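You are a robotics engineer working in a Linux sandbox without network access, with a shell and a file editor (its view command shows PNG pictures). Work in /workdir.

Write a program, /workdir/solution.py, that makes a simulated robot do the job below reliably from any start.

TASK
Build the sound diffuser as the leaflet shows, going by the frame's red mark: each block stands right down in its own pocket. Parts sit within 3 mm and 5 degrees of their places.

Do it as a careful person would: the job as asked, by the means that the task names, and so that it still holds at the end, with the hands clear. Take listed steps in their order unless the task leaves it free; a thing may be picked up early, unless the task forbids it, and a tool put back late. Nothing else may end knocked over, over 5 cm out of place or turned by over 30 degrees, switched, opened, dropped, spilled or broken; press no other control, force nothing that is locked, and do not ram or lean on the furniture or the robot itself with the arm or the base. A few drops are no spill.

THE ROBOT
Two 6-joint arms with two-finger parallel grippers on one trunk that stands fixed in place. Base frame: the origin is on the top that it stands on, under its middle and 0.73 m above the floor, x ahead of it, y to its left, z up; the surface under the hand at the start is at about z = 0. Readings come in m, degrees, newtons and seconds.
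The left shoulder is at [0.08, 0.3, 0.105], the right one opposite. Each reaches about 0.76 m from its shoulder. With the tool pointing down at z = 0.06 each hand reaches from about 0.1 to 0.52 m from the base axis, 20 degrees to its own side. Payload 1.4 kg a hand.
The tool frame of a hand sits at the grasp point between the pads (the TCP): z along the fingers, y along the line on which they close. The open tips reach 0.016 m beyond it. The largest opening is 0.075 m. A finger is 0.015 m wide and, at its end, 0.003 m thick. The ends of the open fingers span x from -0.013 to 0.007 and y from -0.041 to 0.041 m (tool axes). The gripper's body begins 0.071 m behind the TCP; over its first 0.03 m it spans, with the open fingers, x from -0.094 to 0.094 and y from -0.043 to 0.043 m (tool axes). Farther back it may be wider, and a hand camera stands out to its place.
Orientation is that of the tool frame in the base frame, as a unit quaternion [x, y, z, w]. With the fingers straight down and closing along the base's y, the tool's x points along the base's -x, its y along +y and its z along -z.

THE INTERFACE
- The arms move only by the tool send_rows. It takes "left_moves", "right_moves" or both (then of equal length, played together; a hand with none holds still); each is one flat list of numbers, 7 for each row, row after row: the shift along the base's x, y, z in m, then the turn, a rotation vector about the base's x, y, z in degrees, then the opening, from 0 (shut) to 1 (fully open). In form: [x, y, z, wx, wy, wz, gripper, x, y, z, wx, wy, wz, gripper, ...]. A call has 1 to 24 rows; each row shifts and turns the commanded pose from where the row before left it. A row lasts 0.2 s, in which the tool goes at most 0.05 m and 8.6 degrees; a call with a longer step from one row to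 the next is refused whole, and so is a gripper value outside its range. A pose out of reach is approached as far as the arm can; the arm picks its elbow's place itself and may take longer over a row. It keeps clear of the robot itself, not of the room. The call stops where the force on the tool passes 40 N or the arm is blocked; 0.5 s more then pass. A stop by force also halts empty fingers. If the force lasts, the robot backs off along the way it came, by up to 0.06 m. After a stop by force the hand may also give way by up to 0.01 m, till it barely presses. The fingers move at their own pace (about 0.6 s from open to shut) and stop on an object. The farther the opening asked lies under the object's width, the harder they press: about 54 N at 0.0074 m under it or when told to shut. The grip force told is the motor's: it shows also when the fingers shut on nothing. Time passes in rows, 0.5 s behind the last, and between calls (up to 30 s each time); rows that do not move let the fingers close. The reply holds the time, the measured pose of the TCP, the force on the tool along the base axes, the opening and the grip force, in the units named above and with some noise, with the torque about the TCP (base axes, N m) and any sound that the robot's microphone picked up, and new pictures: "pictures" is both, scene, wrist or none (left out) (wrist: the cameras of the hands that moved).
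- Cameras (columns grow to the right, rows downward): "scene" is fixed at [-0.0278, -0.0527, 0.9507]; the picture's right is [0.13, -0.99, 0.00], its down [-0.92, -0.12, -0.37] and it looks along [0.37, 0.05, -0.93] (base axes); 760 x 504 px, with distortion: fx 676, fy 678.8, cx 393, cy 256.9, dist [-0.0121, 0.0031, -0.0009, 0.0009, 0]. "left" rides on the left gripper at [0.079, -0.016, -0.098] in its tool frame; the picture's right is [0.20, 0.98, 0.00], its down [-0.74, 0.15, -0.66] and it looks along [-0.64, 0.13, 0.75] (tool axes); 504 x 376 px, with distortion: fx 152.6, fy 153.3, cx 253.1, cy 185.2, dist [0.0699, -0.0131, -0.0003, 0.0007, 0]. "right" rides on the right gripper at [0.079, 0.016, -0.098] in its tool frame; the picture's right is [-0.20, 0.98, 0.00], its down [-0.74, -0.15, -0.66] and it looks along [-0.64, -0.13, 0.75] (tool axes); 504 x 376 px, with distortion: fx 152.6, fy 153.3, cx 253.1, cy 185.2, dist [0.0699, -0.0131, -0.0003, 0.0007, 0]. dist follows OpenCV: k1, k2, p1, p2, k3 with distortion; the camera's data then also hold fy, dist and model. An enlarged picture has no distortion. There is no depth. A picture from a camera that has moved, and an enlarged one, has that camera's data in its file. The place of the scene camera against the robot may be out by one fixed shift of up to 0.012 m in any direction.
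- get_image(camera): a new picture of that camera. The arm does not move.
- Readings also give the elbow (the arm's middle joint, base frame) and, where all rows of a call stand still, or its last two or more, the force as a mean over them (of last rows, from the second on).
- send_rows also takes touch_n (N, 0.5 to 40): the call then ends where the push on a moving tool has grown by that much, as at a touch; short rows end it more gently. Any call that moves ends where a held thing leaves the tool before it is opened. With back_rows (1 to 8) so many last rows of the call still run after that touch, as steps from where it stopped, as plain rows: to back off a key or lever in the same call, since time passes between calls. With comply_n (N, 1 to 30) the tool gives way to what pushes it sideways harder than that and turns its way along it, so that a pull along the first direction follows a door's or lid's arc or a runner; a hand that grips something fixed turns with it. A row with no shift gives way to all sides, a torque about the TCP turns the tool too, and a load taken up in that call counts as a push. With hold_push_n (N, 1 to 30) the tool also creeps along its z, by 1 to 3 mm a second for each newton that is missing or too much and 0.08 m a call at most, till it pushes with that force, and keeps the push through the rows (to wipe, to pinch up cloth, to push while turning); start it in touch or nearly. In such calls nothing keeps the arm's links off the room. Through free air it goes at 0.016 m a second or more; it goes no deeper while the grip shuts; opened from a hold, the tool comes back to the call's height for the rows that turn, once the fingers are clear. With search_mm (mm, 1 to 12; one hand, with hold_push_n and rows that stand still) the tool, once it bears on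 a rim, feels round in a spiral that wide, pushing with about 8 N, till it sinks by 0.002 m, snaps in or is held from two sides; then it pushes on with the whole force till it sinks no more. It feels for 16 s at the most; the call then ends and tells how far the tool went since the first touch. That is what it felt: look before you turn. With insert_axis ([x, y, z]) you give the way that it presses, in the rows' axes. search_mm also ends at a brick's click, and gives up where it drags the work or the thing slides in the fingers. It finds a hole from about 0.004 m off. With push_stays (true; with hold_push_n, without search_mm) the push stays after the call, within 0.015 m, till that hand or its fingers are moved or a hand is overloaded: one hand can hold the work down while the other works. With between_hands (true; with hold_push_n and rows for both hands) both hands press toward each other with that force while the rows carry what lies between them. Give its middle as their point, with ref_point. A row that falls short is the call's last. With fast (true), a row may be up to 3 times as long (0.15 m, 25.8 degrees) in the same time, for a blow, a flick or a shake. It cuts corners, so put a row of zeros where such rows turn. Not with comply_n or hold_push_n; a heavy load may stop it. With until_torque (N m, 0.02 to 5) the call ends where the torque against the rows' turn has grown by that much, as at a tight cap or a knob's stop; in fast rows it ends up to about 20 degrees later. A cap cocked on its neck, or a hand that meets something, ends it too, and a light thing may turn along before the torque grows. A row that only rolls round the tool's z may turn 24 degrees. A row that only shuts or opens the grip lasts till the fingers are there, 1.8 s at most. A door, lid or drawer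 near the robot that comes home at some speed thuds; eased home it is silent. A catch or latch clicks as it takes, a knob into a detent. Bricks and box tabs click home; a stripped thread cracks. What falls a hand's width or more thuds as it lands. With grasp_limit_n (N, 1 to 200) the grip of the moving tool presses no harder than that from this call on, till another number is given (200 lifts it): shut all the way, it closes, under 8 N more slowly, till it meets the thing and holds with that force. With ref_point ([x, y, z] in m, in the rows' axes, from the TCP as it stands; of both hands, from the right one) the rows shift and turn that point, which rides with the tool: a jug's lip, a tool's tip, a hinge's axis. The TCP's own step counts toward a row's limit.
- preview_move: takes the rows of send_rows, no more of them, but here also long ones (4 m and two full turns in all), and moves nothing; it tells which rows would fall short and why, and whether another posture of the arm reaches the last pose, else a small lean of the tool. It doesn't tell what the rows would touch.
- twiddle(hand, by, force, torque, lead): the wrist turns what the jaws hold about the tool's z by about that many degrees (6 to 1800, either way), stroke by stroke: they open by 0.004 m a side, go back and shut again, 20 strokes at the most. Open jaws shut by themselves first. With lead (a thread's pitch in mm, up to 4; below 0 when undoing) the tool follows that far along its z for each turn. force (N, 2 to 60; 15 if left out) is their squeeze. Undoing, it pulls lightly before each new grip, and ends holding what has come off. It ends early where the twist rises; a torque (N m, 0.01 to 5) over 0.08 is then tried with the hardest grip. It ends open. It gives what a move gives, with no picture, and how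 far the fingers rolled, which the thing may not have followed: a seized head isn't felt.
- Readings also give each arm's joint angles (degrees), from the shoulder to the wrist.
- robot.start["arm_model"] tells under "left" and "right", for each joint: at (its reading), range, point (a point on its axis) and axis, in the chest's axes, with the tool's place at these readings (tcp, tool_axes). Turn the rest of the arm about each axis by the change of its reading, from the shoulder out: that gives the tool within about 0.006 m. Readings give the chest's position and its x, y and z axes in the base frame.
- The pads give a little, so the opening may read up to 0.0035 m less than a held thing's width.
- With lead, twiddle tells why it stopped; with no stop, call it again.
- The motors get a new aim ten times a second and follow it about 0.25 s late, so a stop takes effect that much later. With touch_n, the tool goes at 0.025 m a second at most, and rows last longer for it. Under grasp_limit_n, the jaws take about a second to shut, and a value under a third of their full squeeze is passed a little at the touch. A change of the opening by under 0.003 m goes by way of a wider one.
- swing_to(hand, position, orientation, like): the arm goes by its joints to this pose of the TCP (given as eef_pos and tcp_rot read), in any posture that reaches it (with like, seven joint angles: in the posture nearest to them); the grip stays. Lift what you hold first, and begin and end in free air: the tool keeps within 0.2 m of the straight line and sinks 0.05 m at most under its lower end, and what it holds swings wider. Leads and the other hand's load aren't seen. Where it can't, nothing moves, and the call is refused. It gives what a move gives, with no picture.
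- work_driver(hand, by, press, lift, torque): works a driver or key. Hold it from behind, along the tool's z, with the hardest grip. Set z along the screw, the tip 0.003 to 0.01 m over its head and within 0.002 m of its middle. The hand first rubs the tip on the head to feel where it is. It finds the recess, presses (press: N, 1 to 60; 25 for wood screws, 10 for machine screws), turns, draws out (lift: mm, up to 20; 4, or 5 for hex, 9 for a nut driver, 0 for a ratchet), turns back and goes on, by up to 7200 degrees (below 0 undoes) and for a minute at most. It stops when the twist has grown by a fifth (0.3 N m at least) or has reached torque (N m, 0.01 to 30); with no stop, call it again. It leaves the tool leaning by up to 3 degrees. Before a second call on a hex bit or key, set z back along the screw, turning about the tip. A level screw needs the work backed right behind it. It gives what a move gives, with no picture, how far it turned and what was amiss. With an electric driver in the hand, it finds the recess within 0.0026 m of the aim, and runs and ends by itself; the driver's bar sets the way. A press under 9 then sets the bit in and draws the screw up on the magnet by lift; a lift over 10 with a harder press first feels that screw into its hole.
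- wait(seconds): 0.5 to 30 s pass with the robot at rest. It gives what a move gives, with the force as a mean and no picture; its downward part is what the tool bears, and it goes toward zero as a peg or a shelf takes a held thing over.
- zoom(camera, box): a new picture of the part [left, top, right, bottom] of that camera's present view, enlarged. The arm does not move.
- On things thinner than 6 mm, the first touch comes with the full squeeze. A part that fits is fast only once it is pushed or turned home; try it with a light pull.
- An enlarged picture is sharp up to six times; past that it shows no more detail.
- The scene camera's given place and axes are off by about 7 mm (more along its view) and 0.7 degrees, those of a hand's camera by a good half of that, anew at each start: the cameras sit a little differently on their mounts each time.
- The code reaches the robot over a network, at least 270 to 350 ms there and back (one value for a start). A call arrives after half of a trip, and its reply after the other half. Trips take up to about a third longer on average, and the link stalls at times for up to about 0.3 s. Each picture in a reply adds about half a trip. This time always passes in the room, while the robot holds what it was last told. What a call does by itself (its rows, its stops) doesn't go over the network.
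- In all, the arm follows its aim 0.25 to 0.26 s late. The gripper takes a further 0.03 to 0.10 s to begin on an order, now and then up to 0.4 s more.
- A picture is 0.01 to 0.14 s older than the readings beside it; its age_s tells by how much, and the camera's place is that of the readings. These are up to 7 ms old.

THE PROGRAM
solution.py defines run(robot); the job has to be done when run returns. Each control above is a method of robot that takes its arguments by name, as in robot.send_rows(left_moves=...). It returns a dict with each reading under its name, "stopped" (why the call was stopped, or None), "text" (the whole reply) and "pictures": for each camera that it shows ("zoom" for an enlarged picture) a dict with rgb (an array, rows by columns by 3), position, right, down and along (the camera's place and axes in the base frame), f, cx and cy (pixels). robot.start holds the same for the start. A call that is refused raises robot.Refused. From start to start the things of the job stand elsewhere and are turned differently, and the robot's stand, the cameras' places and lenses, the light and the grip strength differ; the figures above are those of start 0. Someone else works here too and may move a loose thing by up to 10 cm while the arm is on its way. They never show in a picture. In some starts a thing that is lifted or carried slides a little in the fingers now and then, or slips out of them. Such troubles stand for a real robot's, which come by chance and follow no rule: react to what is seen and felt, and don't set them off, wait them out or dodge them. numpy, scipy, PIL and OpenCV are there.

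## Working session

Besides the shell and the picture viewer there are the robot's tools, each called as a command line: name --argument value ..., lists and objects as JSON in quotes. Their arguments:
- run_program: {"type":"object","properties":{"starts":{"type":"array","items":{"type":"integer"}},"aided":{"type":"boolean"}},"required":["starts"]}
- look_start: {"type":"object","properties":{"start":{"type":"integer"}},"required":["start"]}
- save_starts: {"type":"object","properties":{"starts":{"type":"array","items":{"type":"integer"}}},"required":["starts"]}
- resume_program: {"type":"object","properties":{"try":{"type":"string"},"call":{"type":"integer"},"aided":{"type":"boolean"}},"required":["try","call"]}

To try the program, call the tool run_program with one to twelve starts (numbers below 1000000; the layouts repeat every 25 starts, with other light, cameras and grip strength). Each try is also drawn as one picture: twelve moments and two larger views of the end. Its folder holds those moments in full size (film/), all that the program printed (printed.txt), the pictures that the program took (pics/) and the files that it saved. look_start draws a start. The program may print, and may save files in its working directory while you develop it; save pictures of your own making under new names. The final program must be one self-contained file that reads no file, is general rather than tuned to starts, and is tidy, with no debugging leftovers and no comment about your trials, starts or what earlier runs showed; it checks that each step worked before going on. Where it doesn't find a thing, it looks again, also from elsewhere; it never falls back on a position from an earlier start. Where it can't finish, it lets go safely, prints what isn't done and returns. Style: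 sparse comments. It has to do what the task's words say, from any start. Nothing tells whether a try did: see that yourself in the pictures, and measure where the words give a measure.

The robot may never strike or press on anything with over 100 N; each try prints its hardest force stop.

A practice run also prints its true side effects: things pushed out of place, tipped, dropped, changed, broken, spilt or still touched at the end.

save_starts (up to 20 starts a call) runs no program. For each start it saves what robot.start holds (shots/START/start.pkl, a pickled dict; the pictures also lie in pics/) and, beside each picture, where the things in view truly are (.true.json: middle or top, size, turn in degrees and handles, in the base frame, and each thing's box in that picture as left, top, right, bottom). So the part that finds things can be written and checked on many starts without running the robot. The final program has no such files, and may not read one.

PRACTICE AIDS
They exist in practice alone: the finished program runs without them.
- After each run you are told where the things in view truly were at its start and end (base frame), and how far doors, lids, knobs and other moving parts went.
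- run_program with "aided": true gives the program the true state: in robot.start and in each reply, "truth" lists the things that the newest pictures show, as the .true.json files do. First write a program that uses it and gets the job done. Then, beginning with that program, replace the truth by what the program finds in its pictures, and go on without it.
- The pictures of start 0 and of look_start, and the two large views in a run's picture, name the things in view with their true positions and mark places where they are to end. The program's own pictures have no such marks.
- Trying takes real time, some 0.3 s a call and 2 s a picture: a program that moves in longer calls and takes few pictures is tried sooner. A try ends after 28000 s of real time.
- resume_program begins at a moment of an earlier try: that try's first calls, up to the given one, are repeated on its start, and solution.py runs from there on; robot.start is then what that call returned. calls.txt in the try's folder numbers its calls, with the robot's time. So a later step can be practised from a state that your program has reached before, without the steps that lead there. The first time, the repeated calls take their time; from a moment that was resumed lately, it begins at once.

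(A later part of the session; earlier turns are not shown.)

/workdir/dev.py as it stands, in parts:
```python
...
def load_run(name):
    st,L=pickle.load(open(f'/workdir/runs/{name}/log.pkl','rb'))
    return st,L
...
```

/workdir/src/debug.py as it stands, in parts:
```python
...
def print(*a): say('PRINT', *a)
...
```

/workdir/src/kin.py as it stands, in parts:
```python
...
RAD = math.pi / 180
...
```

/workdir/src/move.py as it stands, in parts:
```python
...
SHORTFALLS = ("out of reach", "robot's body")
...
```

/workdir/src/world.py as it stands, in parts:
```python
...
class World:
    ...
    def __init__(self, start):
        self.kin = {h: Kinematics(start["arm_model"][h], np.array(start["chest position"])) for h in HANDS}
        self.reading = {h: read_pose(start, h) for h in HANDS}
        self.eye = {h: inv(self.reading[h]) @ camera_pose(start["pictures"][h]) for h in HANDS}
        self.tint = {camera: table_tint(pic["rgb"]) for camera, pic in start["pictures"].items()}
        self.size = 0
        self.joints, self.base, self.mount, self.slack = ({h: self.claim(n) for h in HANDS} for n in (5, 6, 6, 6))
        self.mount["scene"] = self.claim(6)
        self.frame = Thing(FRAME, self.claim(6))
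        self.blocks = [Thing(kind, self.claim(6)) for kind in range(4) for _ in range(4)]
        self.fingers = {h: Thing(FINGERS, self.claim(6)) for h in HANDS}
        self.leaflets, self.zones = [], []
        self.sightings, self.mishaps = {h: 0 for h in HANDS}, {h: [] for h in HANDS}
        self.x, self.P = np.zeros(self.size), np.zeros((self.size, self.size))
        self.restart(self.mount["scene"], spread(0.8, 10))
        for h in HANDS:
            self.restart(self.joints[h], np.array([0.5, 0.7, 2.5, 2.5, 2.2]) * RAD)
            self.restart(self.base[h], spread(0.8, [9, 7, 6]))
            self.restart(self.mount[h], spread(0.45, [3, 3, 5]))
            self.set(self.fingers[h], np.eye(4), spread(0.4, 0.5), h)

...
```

```bash
cd /workdir && sed -n 925,1075p runs/012_start4/log.txt | cut -c1-220
```

```text
  #506 look r f 359 drift [-0.5, -1.2, 0.3]
      see b13 True 0.77/0.76 [0.0, -0.0, 0.0] [0.0, -0.0, -0.1]
      see frame None [0.0, -0.0, 0.0] [0.0, 0.0, -0.0]
FIND FRAME (array([ 2.94743051e-01, -6.86062600e-02,  6.49234137e-06]),)
  #510 t948 r 55   tcp [374.0, -276.0, 259.0] miss [0.3, 0.7, -1.2] F [0.9, 0.4, -0.9] gap 0.0414 
  #511 look r f 462 drift [1.6, -1.3, 0.8]
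      see frame True 0.61/0.89 [3.1, -1.2, 1.6] [0.1, 0.3, -0.6]
!! Trouble in sight_load the frame was not where it had been
PRINT extra long block: the frame was not where it had been
PLACE (2, 1) q [50.0, 13.0, 90.0, 70.0, -7.0, -43.0] cost 1.0
  #513 t957 r 35   tcp [265.0, -60.0, 219.0] miss [-0.7, 1.5, 2.5] F [-1.3, -0.2, -0.9] gap 0.0414 foot [-1.07, -0.82, 99.49] tilt [-4.0, -2.9] yaw 0.3
  #514 look r f 331 drift [-0.7, -1.3, 0.3]
      see b13 True 0.78/0.76 [0.0, 0.0, -0.0] [0.0, 0.0, -0.0]
      see frame None 0.71/0.55 0.28/0.18 [-0.0, -0.0, 0.0] [0.0, 0.0, 0.0]
      see b0 True 0.52/0.90 [-4.0, 0.8, -0.6] [0.1, 0.2, 0.1]
      see b8 True 0.25/0.50 [0.0, -0.0, 0.0] [0.0, -0.0, 0.0]
FIND FRAME (array([ 2.94307363e-01, -6.84698391e-02,  1.85257707e-04]),)
  #517 t968 r 33   tcp [300.0, -114.0, 387.0] miss [0.7, 1.0, -5.7] F [0.0, -0.6, -1.7] gap 0.0414 foot [-18.55, -13.61, 298.21] tilt [-26.2, -33.5] yaw 34.6
  #518 look r f 384 drift [1.1, -0.4, 1.3]
      see frame None 0.54/0.63 [-0.0, -0.0, 0.0] [-0.0, 0.0, 0.0]
      see frame None 0.41/0.33 [-0.0, -0.0, 0.0] [-0.0, 0.0, 0.0]
      see frame None 0.36/0.32 [-0.0, -0.0, 0.0] [-0.0, 0.0, 0.0]
      see frame None 0.21/0.14 [0.0, -0.0, 0.0] [-0.0, -0.0, -0.0]
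  #520 t978 r 38   tcp [553.0, -167.0, 348.0] miss [-3.8, 2.2, -3.1] F [0.0, -0.2, 0.2] gap 0.0414 
  #521 look r f 405 drift [0.2, -1.7, -0.4]
      see frame None [-0.0, -0.0, 0.0] [0.0, 0.0, 0.0]
      see frame None [-0.0, -0.0, 0.0] [0.0, 0.0, -0.0]
      see frame None [-0.0, -0.0, 0.0] [0.0, -0.0, 0.0]
      see frame None [-0.0, -0.0, 0.0] [0.0, -0.0, -0.0]
  #523 t988 r 36   tcp [494.0, -106.0, 238.0] miss [-0.5, 1.2, -1.2] F [1.7, 1.3, 0.7] gap 0.0414 
  #524 look r f 331 drift [1.3, -1.2, 1.6]
      see frame None [-0.0, -0.0, 0.0] [-0.0, 0.0, -0.0]
      see frame None [-0.0, -0.0, 0.0] [-0.0, -0.0, 0.0]
      see frame None [-0.0, -0.0, 0.0] [0.0, -0.0, 0.0]
      see frame None [-0.0, -0.0, 0.0] [-0.0, 0.0, 0.0]
  #525 t992 r 17   tcp [187.0, 82.0, 330.0] miss [1.0, 1.2, -0.4] F [-0.2, 0.3, -1.8] gap 0.0414 
  #526 look r f 393 drift [0.8, 0.2, 1.0]
      see frame True 0.70/0.87 [1.7, 0.7, -0.4] [0.2, 0.1, -1.1]
!! Trouble in sight_load the frame was not where it had been
PRINT extra long block: the frame was not where it had been
PLACE [350.0, -355.0, 52.0] q [-10.0, 5.0, 104.0, 61.0, -1.0, -9.0] cost 0.0
  #528 t1001 r 28   tcp [344.0, -355.0, 132.0] miss [-1.0, 0.3, 6.0] F [0.4, -0.7, -0.9] gap 0.0414 
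  #529 look r f 369 drift [-0.0, 0.4, 0.4]
      see b13 True 0.82/0.88 [0.0, 0.0, 0.0] [0.0, -0.0, -0.0]
      see frame None [0.0, -0.0, 0.0] [0.0, -0.0, -0.0]
    =>  held [3.5, -1.0, 49.9]
  #530 t1003 r 2 {'touch_n': 12}  tcp [344.0, -355.0, 122.0] miss [-0.2, -0.5, 2.1] F [2.4, -0.8, 0.3] gap 0.0414 
  #531 t1004 r 2 {'touch_n': 12}  tcp [344.0, -355.0, 109.0] miss [-0.1, -0.6, -1.0] F [2.5, -0.1, -1.0] gap 0.0414 
  #532 t1006 r 2 {'touch_n': 7}  tcp [345.0, -355.0, 102.0] miss [0.5, -0.3, 3.7] F [2.0, -0.8, 3.6] gap 0.0414 
  #533 t1007 r 3   tcp [346.0, -355.0, 102.0] miss [1.1, 0.2, -0.2] F [0.2, 0.4, 0.6] gap 0.0496 
  #534 t1009 r 7   tcp [346.0, -355.0, 149.0] miss [-0.1, -0.1, -2.7] F [1.6, 0.6, 1.5] gap 0.0496 
  #535 look r f 394 drift [0.1, 0.7, 0.5]
      see frame None [0.0, -0.0, 0.0] [-0.0, 0.0, -0.0]
PICK right b14 [351.0, -254.0, 52.0] lean 20 q [10.0, -4.0, 114.0, 50.0, 5.0, 11.0] cost 0.2 cpu 81
  #536 t1012 r 5   tcp [344.0, -253.0, 160.0] miss [-0.4, 0.9, -0.9] F [-0.5, -1.4, 0.8] gap 0.0555 
  #537 look r f 394 drift [0.5, -0.1, 0.5]
      see frame None [-0.0, -0.0, 0.0] [-0.0, -0.0, 0.0]
  #538 t1013 r 3   tcp [345.0, -253.0, 131.0] miss [0.6, 1.2, -0.0] F [3.1, -0.8, 1.3] gap 0.0555 
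  #539 look r f 490 drift [0.1, -0.4, 0.1]
      see frame None [-0.0, -0.0, 0.0] [-0.0, 0.0, -0.0]
  #540 t1016 r 3 {'touch_n': 12}  tcp [344.0, -255.0, 111.0] miss [-0.3, -1.3, 0.0] F [0.2, 0.4, 1.4] gap 0.0555 
  #541 t1017 r 2 {'touch_n': 12}  tcp [344.0, -254.0, 101.0] miss [-0.5, -0.0, 0.5] F [1.0, -0.7, 0.5] gap 0.0555 
  #542 t1018 r 3   tcp [343.0, -254.0, 100.0] miss [-0.3, 0.0, -1.0] F [-1.0, 0.1, 0.1] gap 0.0414 
PLACE (1, 0) q [52.0, 20.0, 80.0, 65.0, 16.0, 48.0] cost 0
  #543 t1023 r 19   tcp [304.0, -3.0, 214.0] miss [0.3, -2.1, -1.7] F [1.3, 2.7, 2.2] gap 0.0414 foot [-0.81, -2.84, 96.04] tilt [-1.3, -1.5] yaw -0.0
  #544 look r f 299 drift [-0.6, 1.0, 0.2]
      see b14 True 0.78/0.81 [-0.1, -0.1, -0.3] [0.2, 0.3, 0.2]
      see frame True 0.78/0.83 [-1.5, -0.2, 0.6] [0.0, 0.2, 0.1]
    => foot [0.13, -1.65, 96.32] tilt [-1.2, -1.7] yaw 0.3 held [9.6, -0.1, 47.9]
  #545 t1025 r 2 {'touch_n': 12}  tcp [305.0, 1.0, 200.0] miss [0.1, -0.9, -1.1] F [2.4, 2.6, 1.1] gap 0.0414 foot [-0.31, -0.76, 80.99] tilt [-0.2, -0.4] yaw -0.1
  #546 t1027 r 3 {'touch_n': 12}  tcp [306.0, 3.0, 180.0] miss [0.5, 0.4, -0.4] F [2.7, 3.0, 1.6] gap 0.0414 foot [0.41, -0.14, 61.6] tilt [0.0, 0.3] yaw -0.2
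  #547 t1029 r 3 {'touch_n': 12}  tcp [305.0, 3.0, 150.0] miss [-0.4, 0.6, -1.3] F [0.8, 2.2, 0.7] gap 0.0414 foot [-0.43, 0.71, 30.69] tilt [0.0, -0.0] yaw 0.1
  #548 t1030 r 2 {'touch_n': 12}  tcp [305.0, 3.0, 141.0] miss [-0.3, -0.1, 0.5] F [3.0, 3.8, 1.3] gap 0.0414 foot [-0.37, -0.17, 22.51] tilt [0.0, 0.1] yaw 0.0
  #549 look r f 312 drift [-0.5, 0.7, 0.4]
      see b14 True 0.66/0.87 0.74/0.87 0.75/0.84 [-0.3, 0.2, 0.0] [0.3, 0.2, 0.4]
      see frame None [-0.0, 0.0, 0.0] [0.0, -0.0, -0.0]
FIND FRAME (array([ 2.94652310e-01, -6.82107848e-02,  8.25403804e-05]),)
  #552 t1041 r 35   tcp [239.0, -136.0, 271.0] miss [-0.6, -1.0, -0.4] F [-0.3, -0.5, 1.2] gap 0.0414 foot [-9.02, 18.31, 186.46] tilt [-44.8, -4.2] yaw 39.4
  #553 look r f 400 drift [0.2, -2.0, -0.2]
      see frame True 0.66/0.87 [1.5, -1.2, 0.5] [0.4, -0.0, -0.8]
!! Trouble in sight_load the frame was not where it had been
PRINT extra long block: the frame was not where it had been
PLACE (0, 2) q [36.0, 13.0, 90.0, 59.0, 13.0, 33.0] cost 0
  #554 t1047 r 25   tcp [358.0, -84.0, 219.0] miss [-0.0, 4.0, 2.6] F [3.0, 1.9, 2.3] gap 0.0414 foot [-1.43, 1.32, 100.24] tilt [0.9, 1.5] yaw -0.6
  #555 look r f 299 drift [0.1, -0.3, -0.0]
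      see b14 True 0.83/0.81 [0.5, -0.2, -0.2] [-0.1, -0.1, -0.2]
      see frame None 0.75/0.83 0.74/0.83 [-0.0, 0.0, 0.0] [0.0, 0.0, 0.0]
FIND FRAME (array([ 2.94638134e-01, -6.94412973e-02, -1.70613657e-05]),)
  #558 t1057 r 32   tcp [257.0, -60.0, 269.0] miss [0.1, -0.7, -1.8] F [0.3, 0.4, -0.7] gap 0.0414 foot [13.13, -19.03, 181.81] tilt [-43.4, 7.5] yaw 31.9
  #559 look r f 346 drift [0.3, -2.0, -0.2]
      see frame True 0.55/0.77 [2.3, 2.4, 0.8] [0.1, -0.0, -0.7]
!! Trouble in sight_load the frame was not where it had been
PRINT extra long block: the frame was not where it had been
PLACE (2, 1) q [52.0, 5.0, 99.0, 61.0, 17.0, 49.0] cost 0
  #560 t1063 r 24   tcp [262.0, -47.0, 219.0] miss [-0.2, 1.3, 2.8] F [-1.4, -1.0, -1.8] gap 0.0414 foot [-1.52, -0.34, 99.93] tilt [0.7, 0.9] yaw -0.5
  #561 look r f 299 drift [0.1, 0.2, 0.3]
      see b14 True 0.79/0.80 [-0.0, -0.0, 0.0] [-0.0, -0.0, -0.1]
      see frame True 0.73/0.88 0.71/0.88 [0.1, 0.4, -0.3] [0.1, -0.2, -0.2]
      see b5 True 0.00/0.51 [-0.0, 0.0, 0.0] [0.0, -0.0, -0.0]
      see b8 True 0.32/0.49 [-0.0, -0.0, 0.0] [-0.0, 0.0, -0.0]
    => foot [-1.22, -0.32, 101.54] tilt [0.7, 1.0] yaw -0.3 held [9.5, -0.1, 48.0]
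  #562 t1066 r 3 {'touch_n': 12}  tcp [262.0, -46.0, 199.0] miss [0.2, 1.1, -2.0] F [0.5, 1.4, -0.1] gap 0.0414 foot [-0.63, 0.41, 79.96] tilt [0.5, 0.4] yaw -0.2
  #563 t1068 r 3 {'touch_n': 12}  tcp [262.0, -47.0, 181.0] miss [-0.4, 0.6, -0.3] F [1.8, 2.9, 2.2] gap 0.0414 foot [-0.7, 0.53, 61.75] tilt [0.1, 0.1] yaw -0.2
  #564 t1070 r 3 {'touch_n': 12}  tcp [263.0, -48.0, 152.0] miss [0.7, -1.0, 1.0] F [1.7, 2.6, 0.9] gap 0.0414 foot [1.08, -0.46, 33.09] tilt [-0.2, -0.3] yaw 0.5
  #565 t1071 r 2 {'touch_n': 12}  tcp [261.0, -48.0, 141.0] miss [-1.1, -0.6, 0.2] F [0.1, -0.9, -1.0] gap 0.0414 foot [-1.23, -0.5, 22.24] tilt [0.0, -0.0] yaw -0.0
  #566 look r f 313 drift [0.0, -0.2, 0.2]
      see b14 True 0.66/0.80 0.65/0.79 0.66/0.78 [0.0, 0.0, 0.0] [-0.0, 0.0, -0.0]
      see frame True 0.76/0.90 [0.1, 0.4, -0.3] [-0.0, -0.1, -0.1]
    => foot [-0.84, -1.84, 21.94] tilt [0.1, 0.0] yaw -0.2 held [9.5, -0.1, 48.0]
  #567 t1073 r 2 {'touch_n': 12}  tcp [262.0, -48.0, 140.0] miss [0.2, -0.2, 1.6] F [1.4, 1.4, 0.1] gap 0.0414 foot [0.06, 0.04, 20.63] tilt [0.0, -0.1] yaw -0.2
  #568 t1075 r 3 {'touch_n': 8}  tcp [262.0, -47.0, 119.0] miss [-0.2, 0.1, 0.7] F [0.0, -0.2, 0.4] gap 0.0414 foot [-0.26, 0.32, -0.28] tilt [0.0, -0.1] yaw -0.2
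  #569 look r f 323 drift [0.1, -0.0, 0.2]
      see b14 True 0.75/0.80 0.78/0.81 0.78/0.81 [-0.0, 0.0, 0.0] [-0.0, -0.0, -0.1]
      see frame True 0.67/0.85 0.74/0.86 [-0.1, 0.7, -0.4] [0.0, -0.1, -0.1]
    => foot [0.08, -0.02, -0.03] tilt [-0.0, -0.1] yaw -0.3 held [9.5, -0.1, 48.0]
  #570 t1077 r 3   tcp [263.0, -46.0, 119.0] miss [0.8, 1.0, -0.1] F [0.4, 0.0, 0.0] gap 0.0496 foot [1.5, 1.08, -0.09] tilt [-0.3, -0.2] yaw -0.3
  #571 t1080 r 7   tcp [263.0, -47.0, 168.0] miss [-0.3, -0.2, -0.5] F [-0.8, -0.9, -0.6] gap 0.0496 
  #572 look r f 437 drift [0.0, 0.1, 0.2]
      see frame True 0.73/0.90 0.74/0.90 [-0.2, 0.4, -0.9] [0.1, -0.1, -0.1]
SEATED b14 True [1.1, -0.1, 2.3] [-2.5, 0.9]
PICK left b12 [310.0, 129.0, 52.0] lean 10 q [-34.0, 5.0, 103.0, 60.0, -4.0, -31.0] cost 0.0 cpu 87
  #573 t1084 r 14   tcp [293.0, -359.0, 271.0] miss [2.4, 0.7, 0.1] F [0.4, 0.6, 0.7] gap 0.0496 
  #574 t1087 l 10   tcp [303.0, 128.0, 162.0] miss [-1.1, -0.1, 0.6] F [-0.4, 0.8, 0.9] gap 0.0555 
  #575 look l f 366 drift [-0.3, 0.3, 0.4]
      see frame None [-0.0, 0.0, 0.0] [-0.0, 0.0, 0.0]
  #576 t1089 l 4   tcp [304.0, 128.0, 130.0] miss [0.5, -0.2, -1.6] F [0.5, 0.1, -0.3] gap 0.0555 
  #577 look l f 554 drift [-0.3, 0.3, 0.4]
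      see frame None [-0.0, 0.0, 0.0] [-0.0, 0.0, 0.0]
  #578 t1091 l 3 {'touch_n': 12}  tcp [304.0, 128.0, 112.0] miss [0.4, -1.1, 0.8] F [0.4, -0.8, 0.9] gap 0.0555 
  #579 t1093 l 2 {'touch_n': 12}  tcp [304.0, 129.0, 100.0] miss [0.0, 0.5, -1.1] F [0.8, -1.0, 0.8] gap 0.0555 
  #580 t1094 l 3   tcp [304.0, 129.0, 100.0] miss [0.3, -0.2, -0.2] F [-0.2, -0.8, 0.3] gap 0.0414 
PLACE (1, 0) q [-49.0, 26.0, 72.0, 72.0, -6.0, -50.0] cost 0
  #581 t1098 l 13   tcp [295.0, 18.0, 231.0] miss [-1.0, 1.8, -2.7] F [-0.4, 1.6, -1.4] gap 0.0414 foot [-0.58, 3.51, 114.82] tilt [-5.9, 7.5] yaw 1.0
  #582 look l f 311 drift [-0.3, 0.2, -0.1]
      see b12 True 0.84/0.79 [0.5, -0.4, -0.4] [-0.0, 0.1, 0.1]
      see frame True 0.78/0.80 [-0.5, -0.2, -0.5] [0.0, 0.1, -0.1]
    => foot [-0.24, 3.01, 115.57] tilt [-5.7, 7.7] yaw 0.7 held [2.6, -0.4, 48.8]
  #583 t1100 l 2 {'touch_n': 12}  tcp [296.0, 15.0, 230.0] miss [0.1, 0.0, 1.0] F [-1.1, 2.5, -1.8] gap 0.0414 foot [0.05, 0.29, 112.98] tilt [-5.3, 7.1] yaw 0.5
  #584 t1102 l 4 {'touch_n': 12}  tcp [302.0, 9.0, 201.0] miss [0.7, 0.2, 0.4] F [-1.5, 2.0, -2.7] gap 0.0414 foot [0.79, -0.01, 82.43] tilt [-2.7, 3.7] yaw 0.0
  #585 t1103 l 3 {'touch_n': 12}  tcp [305.0, 5.0, 182.0] miss [0.5, -0.2, 1.2] F [-0.1, 1.3, -0.8] gap 0.0414 foot [0.6, -0.76, 63.12] tilt [-1.0, 1.5] yaw -0.1
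  #586 t1105 l 4 {'touch_n': 12}  tcp [306.0, 3.0, 150.0] miss [-0.7, -0.2, -1.1] F [0.5, -0.9, 0.5] gap 0.0414 foot [-0.73, 0.55, 30.98] tilt [0.1, -0.4] yaw -0.2
  #587 t1107 l 2 {'touch_n': 12}  tcp [307.0, 1.0, 139.0] miss [-0.1, -1.4, -2.5] F [2.1, -3.1, 0.3] gap 0.0414 foot [0.01, -0.91, 19.54] tilt [-0.1, -0.2] yaw 0.2
  #588 look l f 344 drift [0.1, 0.7, 0.1]
      see b12 True 0.70/0.70 0.70/0.71 0.76/0.73 [0.0, 0.0, 0.0] [0.0, -0.1, 0.1]
      see frame None [-0.0, 0.0, -0.0] [0.0, -0.0, 0.0]
FIND FRAME (array([ 2.94760791e-01, -6.83396120e-02,  6.19094158e-05]),)
  #590 t1113 l 17   tcp [329.0, -8.0, 322.0] miss [0.7, 0.9, -0.6] F [-2.1, 0.8, -2.7] gap 0.0414 foot [0.32, 5.32, 239.64] tilt [11.8, 43.3] yaw 0.7
  #591 look l f 351 drift [-0.4, 0.9, -0.7]
      see frame True 0.51/0.72 [2.9, 9.6, -0.4] [0.1, -0.2, -5.8]
!! Trouble in sight_load the frame was not where it had been
PRINT extra long block: the frame was not where it had been
```

View /workdir/runs/012_start4/film.png

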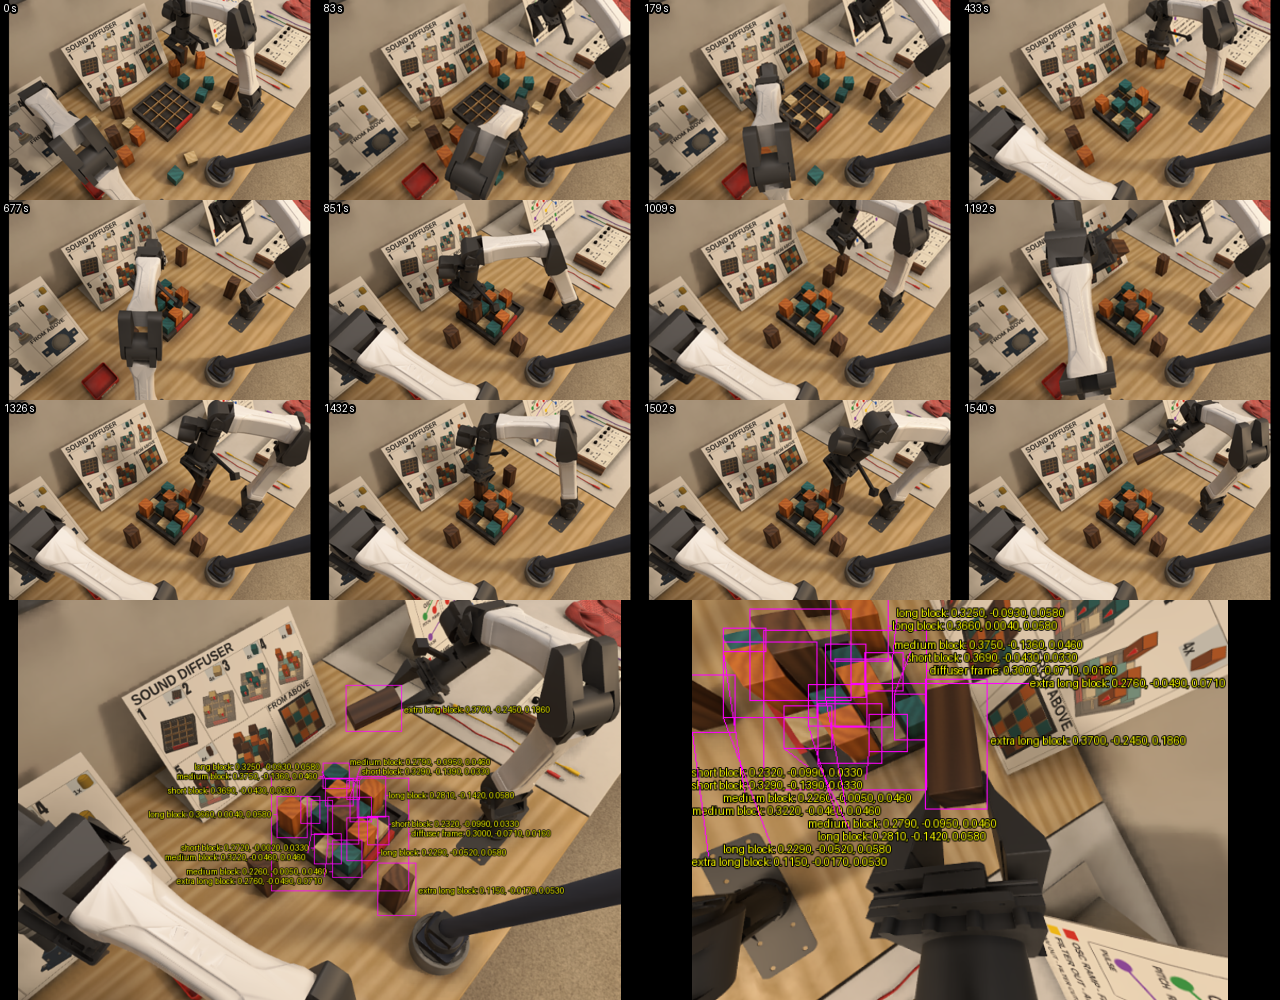

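```bash
cd /workdir && for s in 8 6; do grep -B12 -m3 "^PRINT.*out of reach" runs/012_start$s/log.txt | cut -c1-230; echo =========; done
```

```text
  #424 look r f 346 drift [0.2, -0.0, 0.5]
      see b12 True 0.82/0.87 [0.0, 0.0, 0.0] [0.0, -0.0, -0.0]
      see frame None [-0.0, -0.0, 0.0] [0.0, -0.0, 0.0]
FIND FRAME (array([ 3.22506902e-01, -5.53650621e-02,  1.07353905e-04]),)
  #426 t777 r 23   tcp [332.0, -98.0, 289.0] miss [-4.9, -0.3, -4.5] F [0.1, -0.2, -0.4] gap 0.0414 foot [-7.95, -21.09, 193.7] tilt [-27.5, -27.6] yaw 18.3
  #427 look r f 318 drift [-0.3, -0.2, 0.1]
      see frame True 0.72/0.74 [1.5, 1.5, 0.3] [0.1, -0.1, -1.2]
!! Trouble in sight_load the frame was not where it had been
PRINT extra long block: the frame was not where it had been
PLACE (0, 2) q [35.0, 27.0, 70.0, 76.0, -7.0, -56.0] cost 1.0
  #429 t784 r 31  out of reach tcp [368.0, -103.0, 233.0] miss [-10.0, -9.0, 15.8] F [1.6, -0.2, 0.7] gap 0.0414 foot [-9.93, -7.61, 114.05] tilt [-6.4, -5.9] yaw -13.0
!! Trouble in travel out of reach
PRINT extra long block: out of reach
--
      see frame None 0.15/0.06 [-0.0, 0.0, 0.0] [0.0, 0.0, 0.0]
      see frame None 0.11/0.05 [-0.0, 0.0, 0.0] [-0.0, 0.0, 0.0]
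      see frame None 0.06/0.03 [-0.0, 0.0, 0.0] [-0.0, 0.0, -0.0]
      see frame None 0.07/0.03 [-0.0, 0.0, 0.0] [0.0, -0.0, -0.0]
  #482 t898 l 23   tcp [199.0, -132.0, 313.0] miss [0.7, 8.3, -5.5] F [0.1, 0.9, -2.4] gap 0.0414 
  #483 look l f 430 drift [-0.4, 0.8, -0.2]
      see frame True 0.68/0.84 [4.4, -1.3, 0.8] [0.2, -0.4, -0.8]
!! Trouble in sight_load the frame was not where it had been
PRINT extra long block: the frame was not where it had been
PLACE (1, 0) q [-46.0, 31.0, 65.0, 78.0, 7.0, 44.0] cost 1.6
  #484 t903 l 21  out of reach tcp [307.0, 15.0, 247.0] miss [-22.2, -19.3, 14.5] F [3.2, -3.5, 2.9] gap 0.0414 foot [-23.2, 23.1, 132.74] tilt [-7.1, 10.8] yaw 13.9
!! Trouble in travel out of reach
PRINT extra long block: out of reach
--
      see b14 True 0.33/0.54 0.80/0.84 [0.4, 0.4, -3.4] [0.7, 0.3, 0.7]
      see frame None [-0.0, 0.0, 0.0] [-0.0, -0.0, -0.0]
      see b2 True 0.74/0.52 [1.4, 1.8, -0.9] [0.1, -0.2, -0.1]
FIND FRAME (array([ 3.22546510e-01, -5.51806410e-02,  1.91736331e-04]),)
  #509 t942 l 16   tcp [275.0, -23.0, 383.0] miss [1.3, 2.4, -4.3] F [-0.1, 0.5, -2.5] gap 0.0414 foot [-3.63, -20.42, 295.12] tilt [-6.8, 42.6] yaw 17.8
  #510 look l f 382 drift [-0.3, 0.7, -0.3]
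      see frame True 0.74/0.79 [0.5, 2.8, 0.2] [-0.0, -0.2, 3.8]
!! Trouble in sight_load the frame was not where it had been
PRINT extra long block: the frame was not where it had been
PLACE (1, 0) q [-42.0, 24.0, 75.0, 69.0, 17.0, 47.0] cost 0.6
  #511 t948 l 25  out of reach tcp [321.0, 26.0, 263.0] miss [-14.2, -3.1, 24.8] F [-1.4, 1.6, -2.7] gap 0.0414 foot [-17.75, -8.2, 143.3] tilt [-3.1, 7.8] yaw 13.4
!! Trouble in travel out of reach
PRINT extra long block: out of reach
=========
      see frame None [-0.0, -0.0, 0.0] [-0.0, 0.0, -0.0]
FIND FRAME (array([ 3.33789944e-01,  1.62506124e-02, -4.34458244e-05]),)
  #453 t821 r 34   tcp [288.0, -46.0, 271.0] miss [-1.1, -0.6, -4.3] F [0.2, -0.3, -0.8] gap 0.0414 foot [5.29, -8.48, 193.75] tilt [-45.6, -12.6] yaw 28.7
  #454 look r f 288 drift [-0.6, -0.0, -0.2]
      see frame None [-0.0, -0.0, 0.0] [0.0, 0.0, -0.0]
      see frame None [-0.0, -0.0, 0.0] [0.0, -0.0, -0.0]
      see frame True 0.71/0.79 [1.7, -0.2, 1.3] [0.5, -0.3, -1.7]
!! Trouble in sight_load the frame was not where it had been
PRINT extra long block: the frame was not where it had been
PLACE (2, 1) q [53.0, 32.0, 62.0, 75.0, 6.0, 52.0] cost 0
  #455 t827 r 25  out of reach tcp [293.0, 20.0, 239.0] miss [1.2, -1.0, 15.1] F [-1.1, 0.1, -1.6] gap 0.0414 foot [4.7, -0.27, 122.99] tilt [-8.7, -8.1] yaw 1.8
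!! Trouble in travel out of reach
PRINT extra long block: out of reach
--
  #546 look r f 405 drift [-0.4, 0.5, -0.4]
      see b15 True 0.82/0.89 [0.0, -0.0, 0.0] [0.0, -0.0, -0.0]
      see frame None [-0.0, -0.0, 0.0] [0.0, 0.0, 0.0]
FIND FRAME (array([3.34112504e-01, 1.58670070e-02, 6.51994557e-05]),)
  #548 t992 r 19   tcp [226.0, -39.0, 428.0] miss [-0.2, -1.7, -9.0] F [-0.2, -1.0, -3.4] gap 0.0415 foot [15.92, -11.07, 349.92] tilt [-30.5, -35.2] yaw -43.4
  #549 look r f 473 drift [0.2, -0.3, 0.6]
      see frame True 0.60/0.73 [4.6, -2.0, -0.2] [0.3, 0.2, 3.4]
!! Trouble in sight_load the frame was not where it had been
PRINT extra long block: the frame was not where it had been
PLACE (3, 3) q [55.0, 16.0, 86.0, 75.0, -2.0, -36.0] cost 3.6
  #550 t998 r 29  out of reach tcp [251.0, -74.0, 248.0] miss [-7.8, 1.7, 32.5] F [1.6, 1.9, 0.8] gap 0.0415 foot [-3.29, 11.61, 131.92] tilt [-8.5, -13.0] yaw -13.2
!! Trouble in travel out of reach
PRINT extra long block: out of reach
--
  #635 look l f 297 drift [-0.7, 0.1, 0.2]
      see b13 True 0.79/0.81 [0.0, -0.0, -0.0] [-0.0, 0.0, 0.0]
      see frame None [-0.0, -0.0, 0.0] [0.0, 0.0, 0.0]
FIND FRAME (array([ 3.3287891e-01,  1.5646302e-02, -3.0713219e-05]),)
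  #637 t1171 l 13   tcp [313.0, 18.0, 278.0] miss [1.4, -0.7, -3.3] F [0.3, -0.6, -0.7] gap 0.0413 foot [1.87, 11.53, 179.85] tilt [4.8, 36.4] yaw 21.6
  #638 look l f 391 drift [-0.5, 0.6, -0.4]
      see frame True 0.57/0.83 [-0.7, 0.3, 0.4] [-0.1, -0.0, 3.4]
!! Trouble in sight_load the frame was not where it had been
PRINT extra long block: the frame was not where it had been
PLACE (2, 1) q [-40.0, 14.0, 90.0, 66.0, 17.0, 43.0] cost 1.6
  #640 t1180 l 36  out of reach tcp [297.0, 54.0, 246.0] miss [-2.2, 1.0, 10.7] F [0.6, -0.5, -0.2] gap 0.0413 foot [-4.47, -0.35, 128.21] tilt [-3.2, 5.3] yaw 3.4
!! Trouble in travel out of reach
PRINT extra long block: out of reach
=========
```

```bash
cd /workdir && for s in 8 1; do grep -B9 -A6 -m2 "^PRINT.*slid" runs/012_start$s/log.txt | cut -c1-230; echo =========; done;  grep -B12 -m2 "^PRINT.*met something" runs/012_start10/log.txt | cut -c1-230
```

```text
!! Trouble in sight_load the frame was not where it had been
PRINT extra long block: the frame was not where it had been
PLACE (1, 0) q [-39.0, 17.0, 88.0, 56.0, 24.0, 47.0] cost 2.2
  #665 t1279 l 33   tcp [346.0, 22.0, 233.0] miss [2.4, -2.1, -1.2] F [-0.1, 1.4, -1.4] gap 0.0412 foot [-0.16, -0.08, 115.93] tilt [0.8, -0.5] yaw -0.2
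  #666 look l f 301 drift [-0.1, 0.2, -0.2]
      see b13 True 0.24/0.33 0.60/0.62 0.62/0.62 [-0.5, -8.4, 9.6] [-2.5, 1.2, -1.3]
      see frame True 0.69/0.85 0.77/0.85 [0.8, -1.2, -0.5] [-0.2, -0.1, -0.8]
    => foot [-3.02, -9.48, 126.49] tilt [1.6, 2.3] yaw -0.6 held [4.3, -0.6, 40.2]
!! Trouble in place the block has slid in the fingers
PRINT extra long block: the block has slid in the fingers
PLACE [330.0, 168.0, 52.0] q [-32.0, -7.0, 120.0, 45.0, -15.0, -30.0] cost 0.0
  #667 t1284 l 16   tcp [312.0, 167.0, 116.0] miss [-2.6, -0.4, 1.1] F [0.5, -0.6, -0.9] gap 0.0412 
  #668 look l f 313 drift [0.0, 0.1, -0.5]
      see b13 True 0.36/0.41 0.86/0.83 [4.3, 1.2, -14.2] [1.3, -10.5, 0.9]
      see frame None [-0.0, 0.0, 0.0] [-0.0, 0.0, -0.0]
      see b11 True 0.82/0.96 [2.1, 1.6, 0.3] [0.0, -0.2, -0.1]
    =>  held [7.1, 0.0, 54.7]
!! Trouble in place the block has slid in the fingers
PRINT extra long block: the block has slid in the fingers
PLACE (1, 0) q [-46.0, 25.0, 73.0, 71.0, -11.0, -44.0] cost 0.1
  #669 t1288 l 13   tcp [325.0, 27.0, 243.0] miss [0.6, 1.3, 2.8] F [-0.1, 1.0, -1.0] gap 0.0412 foot [0.04, -0.17, 120.92] tilt [-6.5, 6.7] yaw 0.8
  #670 look l f 302 drift [0.1, 0.3, 0.0]
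      see b13 True 0.82/0.82 [0.0, 0.0, -0.0] [0.0, 0.1, 0.0]
      see frame True 0.77/0.80 [0.7, 0.5, -0.4] [0.1, -0.0, -0.1]
    => foot [0.85, 1.42, 121.44] tilt [-6.6, 6.8] yaw 1.1 held [7.0, 0.1, 54.7]
=========
!! Trouble in sight_load the frame was not where it had been
PRINT medium block: the frame was not where it had been
PLACE (3, 0) q [71.0, 24.0, 88.0, 71.0, -3.0, -110.0] cost 0.3
  #251 t447 r 47   tcp [213.0, 55.0, 118.0] miss [-0.0, 0.1, 1.5] F [0.0, -0.6, -0.1] gap 0.0409 foot [0.46, -0.17, 48.3] tilt [-0.7, 0.4] yaw -0.5
  #252 look r f 401 drift [-0.7, -1.0, 0.2]
      see b6 True 0.05/0.43 0.83/0.88 [1.4, -0.2, -5.5] [-0.3, -1.4, -0.0]
      see frame True 0.65/0.70 0.67/0.71 [-0.9, -0.6, 1.3] [-0.1, 0.1, 0.1]
    => foot [2.62, -1.01, 42.68] tilt [-2.3, 0.8] yaw -0.6 held [-3.6, -0.4, 30.0]
!! Trouble in place the block has slid in the fingers
PRINT medium block: the block has slid in the fingers
PLACE [330.0, -199.0, 27.0] q [18.0, 14.0, 104.0, 62.0, -1.0, 17.0] cost 0.0
  #254 t458 r 43   tcp [326.0, -197.0, 82.0] miss [0.7, 1.9, 1.6] F [-0.5, 0.7, 0.0] gap 0.0409 
  #255 look r f 397 drift [-0.5, -0.4, -0.2]
      see b6 True 0.82/0.91 [0.0, 0.0, -0.0] [0.0, 0.1, 0.1]
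      see frame None [0.0, -0.0, 0.0] [0.0, -0.0, 0.0]
    =>  held [-3.6, -0.4, 30.0]
--
!! Trouble in sight_load the frame was not where it had been
PRINT extra long block: the frame was not where it had been
PLACE (3, 3) q [-68.0, 30.0, 65.0, 78.0, -8.0, -66.0] cost 0.2
  #427 t746 l 12   tcp [193.0, -70.0, 221.0] miss [-0.5, -1.0, 5.5] F [-0.4, 1.7, -3.5] gap 0.0412 foot [-1.17, -2.25, 103.38] tilt [-3.5, 9.8] yaw -0.5
  #428 look l f 340 drift [-0.5, 0.5, -0.1]
      see b14 True 0.35/0.46 0.80/0.86 [3.1, -1.7, -9.9] [-0.1, -2.0, -0.1]
      see frame True 0.73/0.93 0.73/0.93 [0.8, 1.0, -0.3] [0.2, -0.0, 0.4]
    => foot [2.18, -4.32, 93.87] tilt [-5.3, 9.9] yaw -1.0 held [2.2, -0.1, 59.6]
!! Trouble in place the block has slid in the fingers
PRINT extra long block: the block has slid in the fingers
PLACE (2, 1) q [-58.0, 16.0, 83.0, 71.0, 5.0, 33.0] cost 0
  #429 t752 l 20   tcp [242.0, 31.0, 247.0] miss [-0.7, -0.9, 1.4] F [-0.4, 1.5, -1.0] gap 0.0412 foot [-2.77, -0.45, 119.47] tilt [-4.5, 8.7] yaw -0.6
  #430 look l f 330 drift [0.2, -0.0, 0.3]
      see b14 True 0.81/0.58 [0.1, -0.1, -0.1] [0.1, -0.1, 0.1]
      see frame True 0.66/0.87 0.64/0.82 [0.5, 0.4, 0.3] [0.1, -0.1, 0.1]
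    => foot [-2.89, -1.13, 119.66] tilt [-4.6, 8.7] yaw -0.6 held [2.2, -0.0, 59.6]
=========
SEATED b2 True [0.2, 0.5, -0.3] [0.0, 0.1]
PICK left b4 [148.0, 217.0, 28.0] lean 10 q [-39.0, -35.0, 144.0, 73.0, -9.0, -101.0] cost 0.0 cpu 28
  #132 t248 l 12   tcp [146.0, 210.0, 114.0] miss [1.0, -1.8, 2.1] F [0.4, 0.1, 0.3] gap 0.0552 
  #133 look l f 327 drift [-0.1, -0.6, -0.3]
      see b4 True 0.81/0.89 [0.4, 2.8, -0.7] [0.2, -0.2, 0.1]
      see frame None [-0.0, -0.0, 0.0] [0.0, -0.0, -0.0]
  #134 t250 l 4   tcp [143.0, 214.0, 81.0] miss [-2.5, 1.9, -0.7] F [0.8, -0.1, 1.7] gap 0.0552 
  #135 look l f 654 drift [-0.1, -0.5, 0.2]
      see frame None [-0.0, 0.0, -0.0] [0.0, -0.0, 0.0]
  #136 t253 l 3 {'touch_n': 12}  tcp [146.0, 211.0, 62.0] miss [0.6, -1.3, 0.2] F [0.5, 1.1, 1.0] gap 0.0552 
  #137 t254 l 2 {'touch_n': 12} out of reach tcp [147.0, 211.0, 60.0] miss [1.4, -0.9, 8.1] F [0.2, 0.5, 0.2] gap 0.0552 
!! Trouble in pick the fingers have met something
PRINT medium block: the fingers have met something
--
      see frame True 0.60/0.94 0.62/0.93 [-0.6, 0.4, 1.2] [0.0, -0.1, -0.1]
SEATED b6 True [0.3, -0.6, -0.5] [0.0, -0.2]
PICK left b4 [148.0, 218.0, 28.0] lean 0 q [-24.0, -37.0, 146.0, 71.0, 1.0, -86.0] cost 0.2 cpu 37
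  #208 t362 r 17   tcp [289.0, -367.0, 276.0] miss [1.6, 0.9, 5.2] F [0.4, 0.2, 1.7] gap 0.0492 
  #209 t366 l 11   tcp [147.0, 212.0, 114.0] miss [0.7, -1.7, 1.5] F [0.5, -0.2, -0.1] gap 0.0552 
  #210 look l f 310 drift [-0.1, 0.0, -0.0]
      see frame None [-0.0, 0.0, 0.0] [0.0, 0.0, -0.0]
  #211 t368 l 4   tcp [145.0, 214.0, 81.0] miss [-1.4, 1.1, -1.0] F [1.9, -1.5, 1.3] gap 0.0552 
  #212 look l f 670 drift [0.0, -0.1, -0.2]
      see frame None [-0.0, 0.0, 0.0] [-0.0, 0.0, -0.0]
  #213 t370 l 3 {'touch_n': 12} out of reach tcp [146.0, 214.0, 70.0] miss [0.1, 0.7, 8.0] F [-0.4, 1.4, -0.1] gap 0.0552 
!! Trouble in pick the fingers have met something
PRINT medium block: the fingers have met something
```

```bash
cd /workdir && cat > t40.py <<'E'
exec(open('dev.py').read())
import re
for name in sorted(glob.glob('runs/012_start*')):
    st,L=load_run(name[5:]); calls={l[1]:l for l in L if l[0]=='call'}
    for l in L:
        if l[0]=='send' and l[5] and l[5] in SHORTFALLS:
            c=calls[l[1]]; h=l[2]
            t=c[4]['text']; i=t.find(l[5])
            print(name[9:],l[1],h[0],'aim',np.round(l[3]/RAD),'got',np.round(l[4]/RAD),'rows',len(c[3][h+'_moves'])//7,'|',t[:t.find('time')][:150].replace('\n',' '))
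print(st['arm_model']['left']['range'])
E
python3 t40.py
```

```text
start1 421 l aim [-17.  -4.  83.  82. -11.  99.] got [-23.  -2.  67.  88. -11.  82.] rows 24 | 
start1 461 l aim [-79.  22.  50.  74. -22. 107.] got [-75.  28.  30.  89. -18.  95.] rows 10 | 
start1 490 l aim [-47.  31.  42.  85.  15.  42.] got [-47.  32.  37.  87.  16.  40.] rows 21 | 
start1 595 l aim [-76.  22.  56.  85. -28. -73.] got [-76.  20.  53.  88. -27. -65.] rows 24 | 
start1 610 l aim [-20.   8.  70.  83.  26. -87.] got [-20.  10.  60.  88.  25. -82.] rows 8 | 
start1 699 l aim [-78.  17.  63.  85.  -8. 103.] got [-77.  17.  60.  88.  -6.  97.] rows 8 | 
start1 805 l aim [-42.  30.  52.  66.  38. -62.] got [-40.  41.  18.  84.  37. -56.] rows 5 | 
start10 137 l aim [ -38.  -35.  144.   73.   -9. -101.] got [ -39.  -34.  142.   75.   -9. -101.] rows 1 | 
start10 213 l aim [-24. -37. 144.  73.   1. -86.] got [-24. -37. 142.  75.   0. -86.] rows 2 | 
start10 356 r aim [40. 27. 49. 53.  5. 93.] got [46. 39. 18. 80.  6. 51.] rows 21 | 
start10 414 r aim [ 78.  15.  62.  71.  26. 104.] got [56. 24. 36. 88.  5. 17.] rows 24 | 
start10 478 l aim [ -2.  22.  66.  76.  35. -85.] got [-33. -40.  74.  75. -11. -72.] rows 24 | 
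start10 563 l aim [-10.  -1.  84.  82.  41. -45.] got [-14.   0.  67.  88.  32. -31.] rows 24 | 
start10 572 l aim [-47.  37.  46.  69.  30. -75.] got [-47.  44.  14.  90.  24. -52.] rows 14 | 
start10 624 r aim [49.  3. 79. 85. -2. 53.] got [52.  3. 74. 88. -0. 38.] rows 24 | 
start10 660 r aim [  8.  33.  47.  80. -41.  86.] got [  4.  36.  27.  88. -32.  55.] rows 23 | 
start10 674 r aim [ 37.  31.  43.  84. -26. -45.] got [ 36.  31.  40.  89. -25. -35.] rows 5 | 
start10 740 l aim [-19.  -4.  91.  75. -16. 100.] got [-21.  -1.  68.  88. -16.  93.] rows 14 | 
start10 747 l aim [-37.  30.  46.  85.  25.  54.] got [-38.  31.  41.  88.  25.  46.] rows 22 | 
start18 150 r aim [ -2. -22. 135.  58.  -1.  -7.] got [ -1. -22. 133.  60.  -1.  -7.] rows 2 | 
start18 432 r aim [ 13.  27.  65.  74.  34. -88.] got [ 18.  36.  29.  89.  17. -40.] rows 22 | 
start4 338 l aim [-35.   9.  65.  84.  33. -41.] got [-39.  15.  49.  86.  28. -25.] rows 8 | 
start4 365 l aim [-48.  25.  50.  85.   9.  43.] got [-49.  27.  43.  86.   9.  35.] rows 21 | 
start4 474 r aim [48.  9. 73. 85.  8. 45.] got [49.  8. 68. 88. 11. 32.] rows 24 | 
start4 617 l aim [-39.  22.  49.  74.  34. -83.] got [-50.   7.  57.  87.   2. -16.] rows 24 | 
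start5 360 r aim [43. 34. 39. 86. 10. 42.] got [41. 33. 37. 88.  7. 45.] rows 19 | 
start5 407 l aim [-57.  40.  47.  45.   0. 104.] got [-47.  48.  21.  67.   6.  68.] rows 20 | 
start5 412 l aim [-81.  20.  56.  84. -38.  81.] got [-80.  21.  47.  88. -34.  70.] rows 11 | 
start5 467 l aim [-60.  19.  59.  85.   3.  29.] got [-56.  16.  58.  88.   6.  22.] rows 6 | 
start5 567 l aim [-38.  30.  45.  86.  15.  49.] got [-36.  26.  44.  88.  14.  26.] rows 24 | 
start5 726 l aim [-44.  31.  42.  86. -18. -42.] got [-48.  27.  42.  88. -19. -28.] rows 24 | 
start5 770 l aim [-39.  29.  46.  85.  15.  49.] got [-38.  28.  42.  88.  15.  38.] rows 21 | 
start6 9 l aim [-124.  -36.  115.   81.  -21.  -80.] got [-56. -19.  31.  76.   0.  50.] rows 24 | 
start6 455 r aim [53. 24. 51. 85.  6. 52.] got [54. 24. 47. 86.  8. 50.] rows 24 | 
start6 550 r aim [ 55.   7.  74.  86.  -2. -36.] got [ 53.   5.  68.  87.  -4. -23.] rows 24 | 
start6 640 l aim [-39.  11.  67.  85.  17.  43.] got [-39.  12.  64.  88.  18.  40.] rows 11 | 
start6 726 l aim [-65.  15.  70.  85.  -7. 110.] got [-61.  15.  65.  88.  -6.  75.] rows 24 | 
start6 787 r aim [ 51.   8.  71.  86.  -8. -38.] got [ 51.   7.  69.  87. -10. -39.] rows 24 | 
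start8 429 r aim [ 35.  20.  58.  86.  -7. -56.] got [ 34.  19.  56.  88.  -6. -44.] rows 6 | 
start8 484 l aim [-45.  19.  56.  86.   8.  44.] got [-49.  21.  50.  88.   7.  26.] rows 20 | 
start8 511 l aim [-42.  20.  55.  85.  17.  47.] got [-42.  20.  49.  88.  17.  32.] rows 24 | 
start8 637 l aim [-53.  42.  28.  84. -22. -49.] got [-56.  43.  22.  89. -22. -29.] rows 24 | 
start8 645 l aim [ -37.   32.   57.   48.  -10. -106.] got [-37.  40.  19.  78.  -4. -45.] rows 22 | 
start8 648 l aim [-27.  30.  46.  73.  -3. 104.] got [-23.  43.  17.  87.   8.  13.] rows 24 | 
start8 680 l aim [-43.  19.  55.  86.  13.  47.] got [-41.  17.  53.  88.  15.  36.] rows 22 | 
start8 776 r aim [ 31.  20.  56.  86. -15. -59.] got [ 31.  20.  53.  88. -15. -59.] rows 8 | 
[[-148.0, 173.0], [-88.0, 118.0], [0.0, 0.0], [2.0, 175.0], [-88.0, 88.0], [2.0, 178.0], [-118.0, 118.0]]
```

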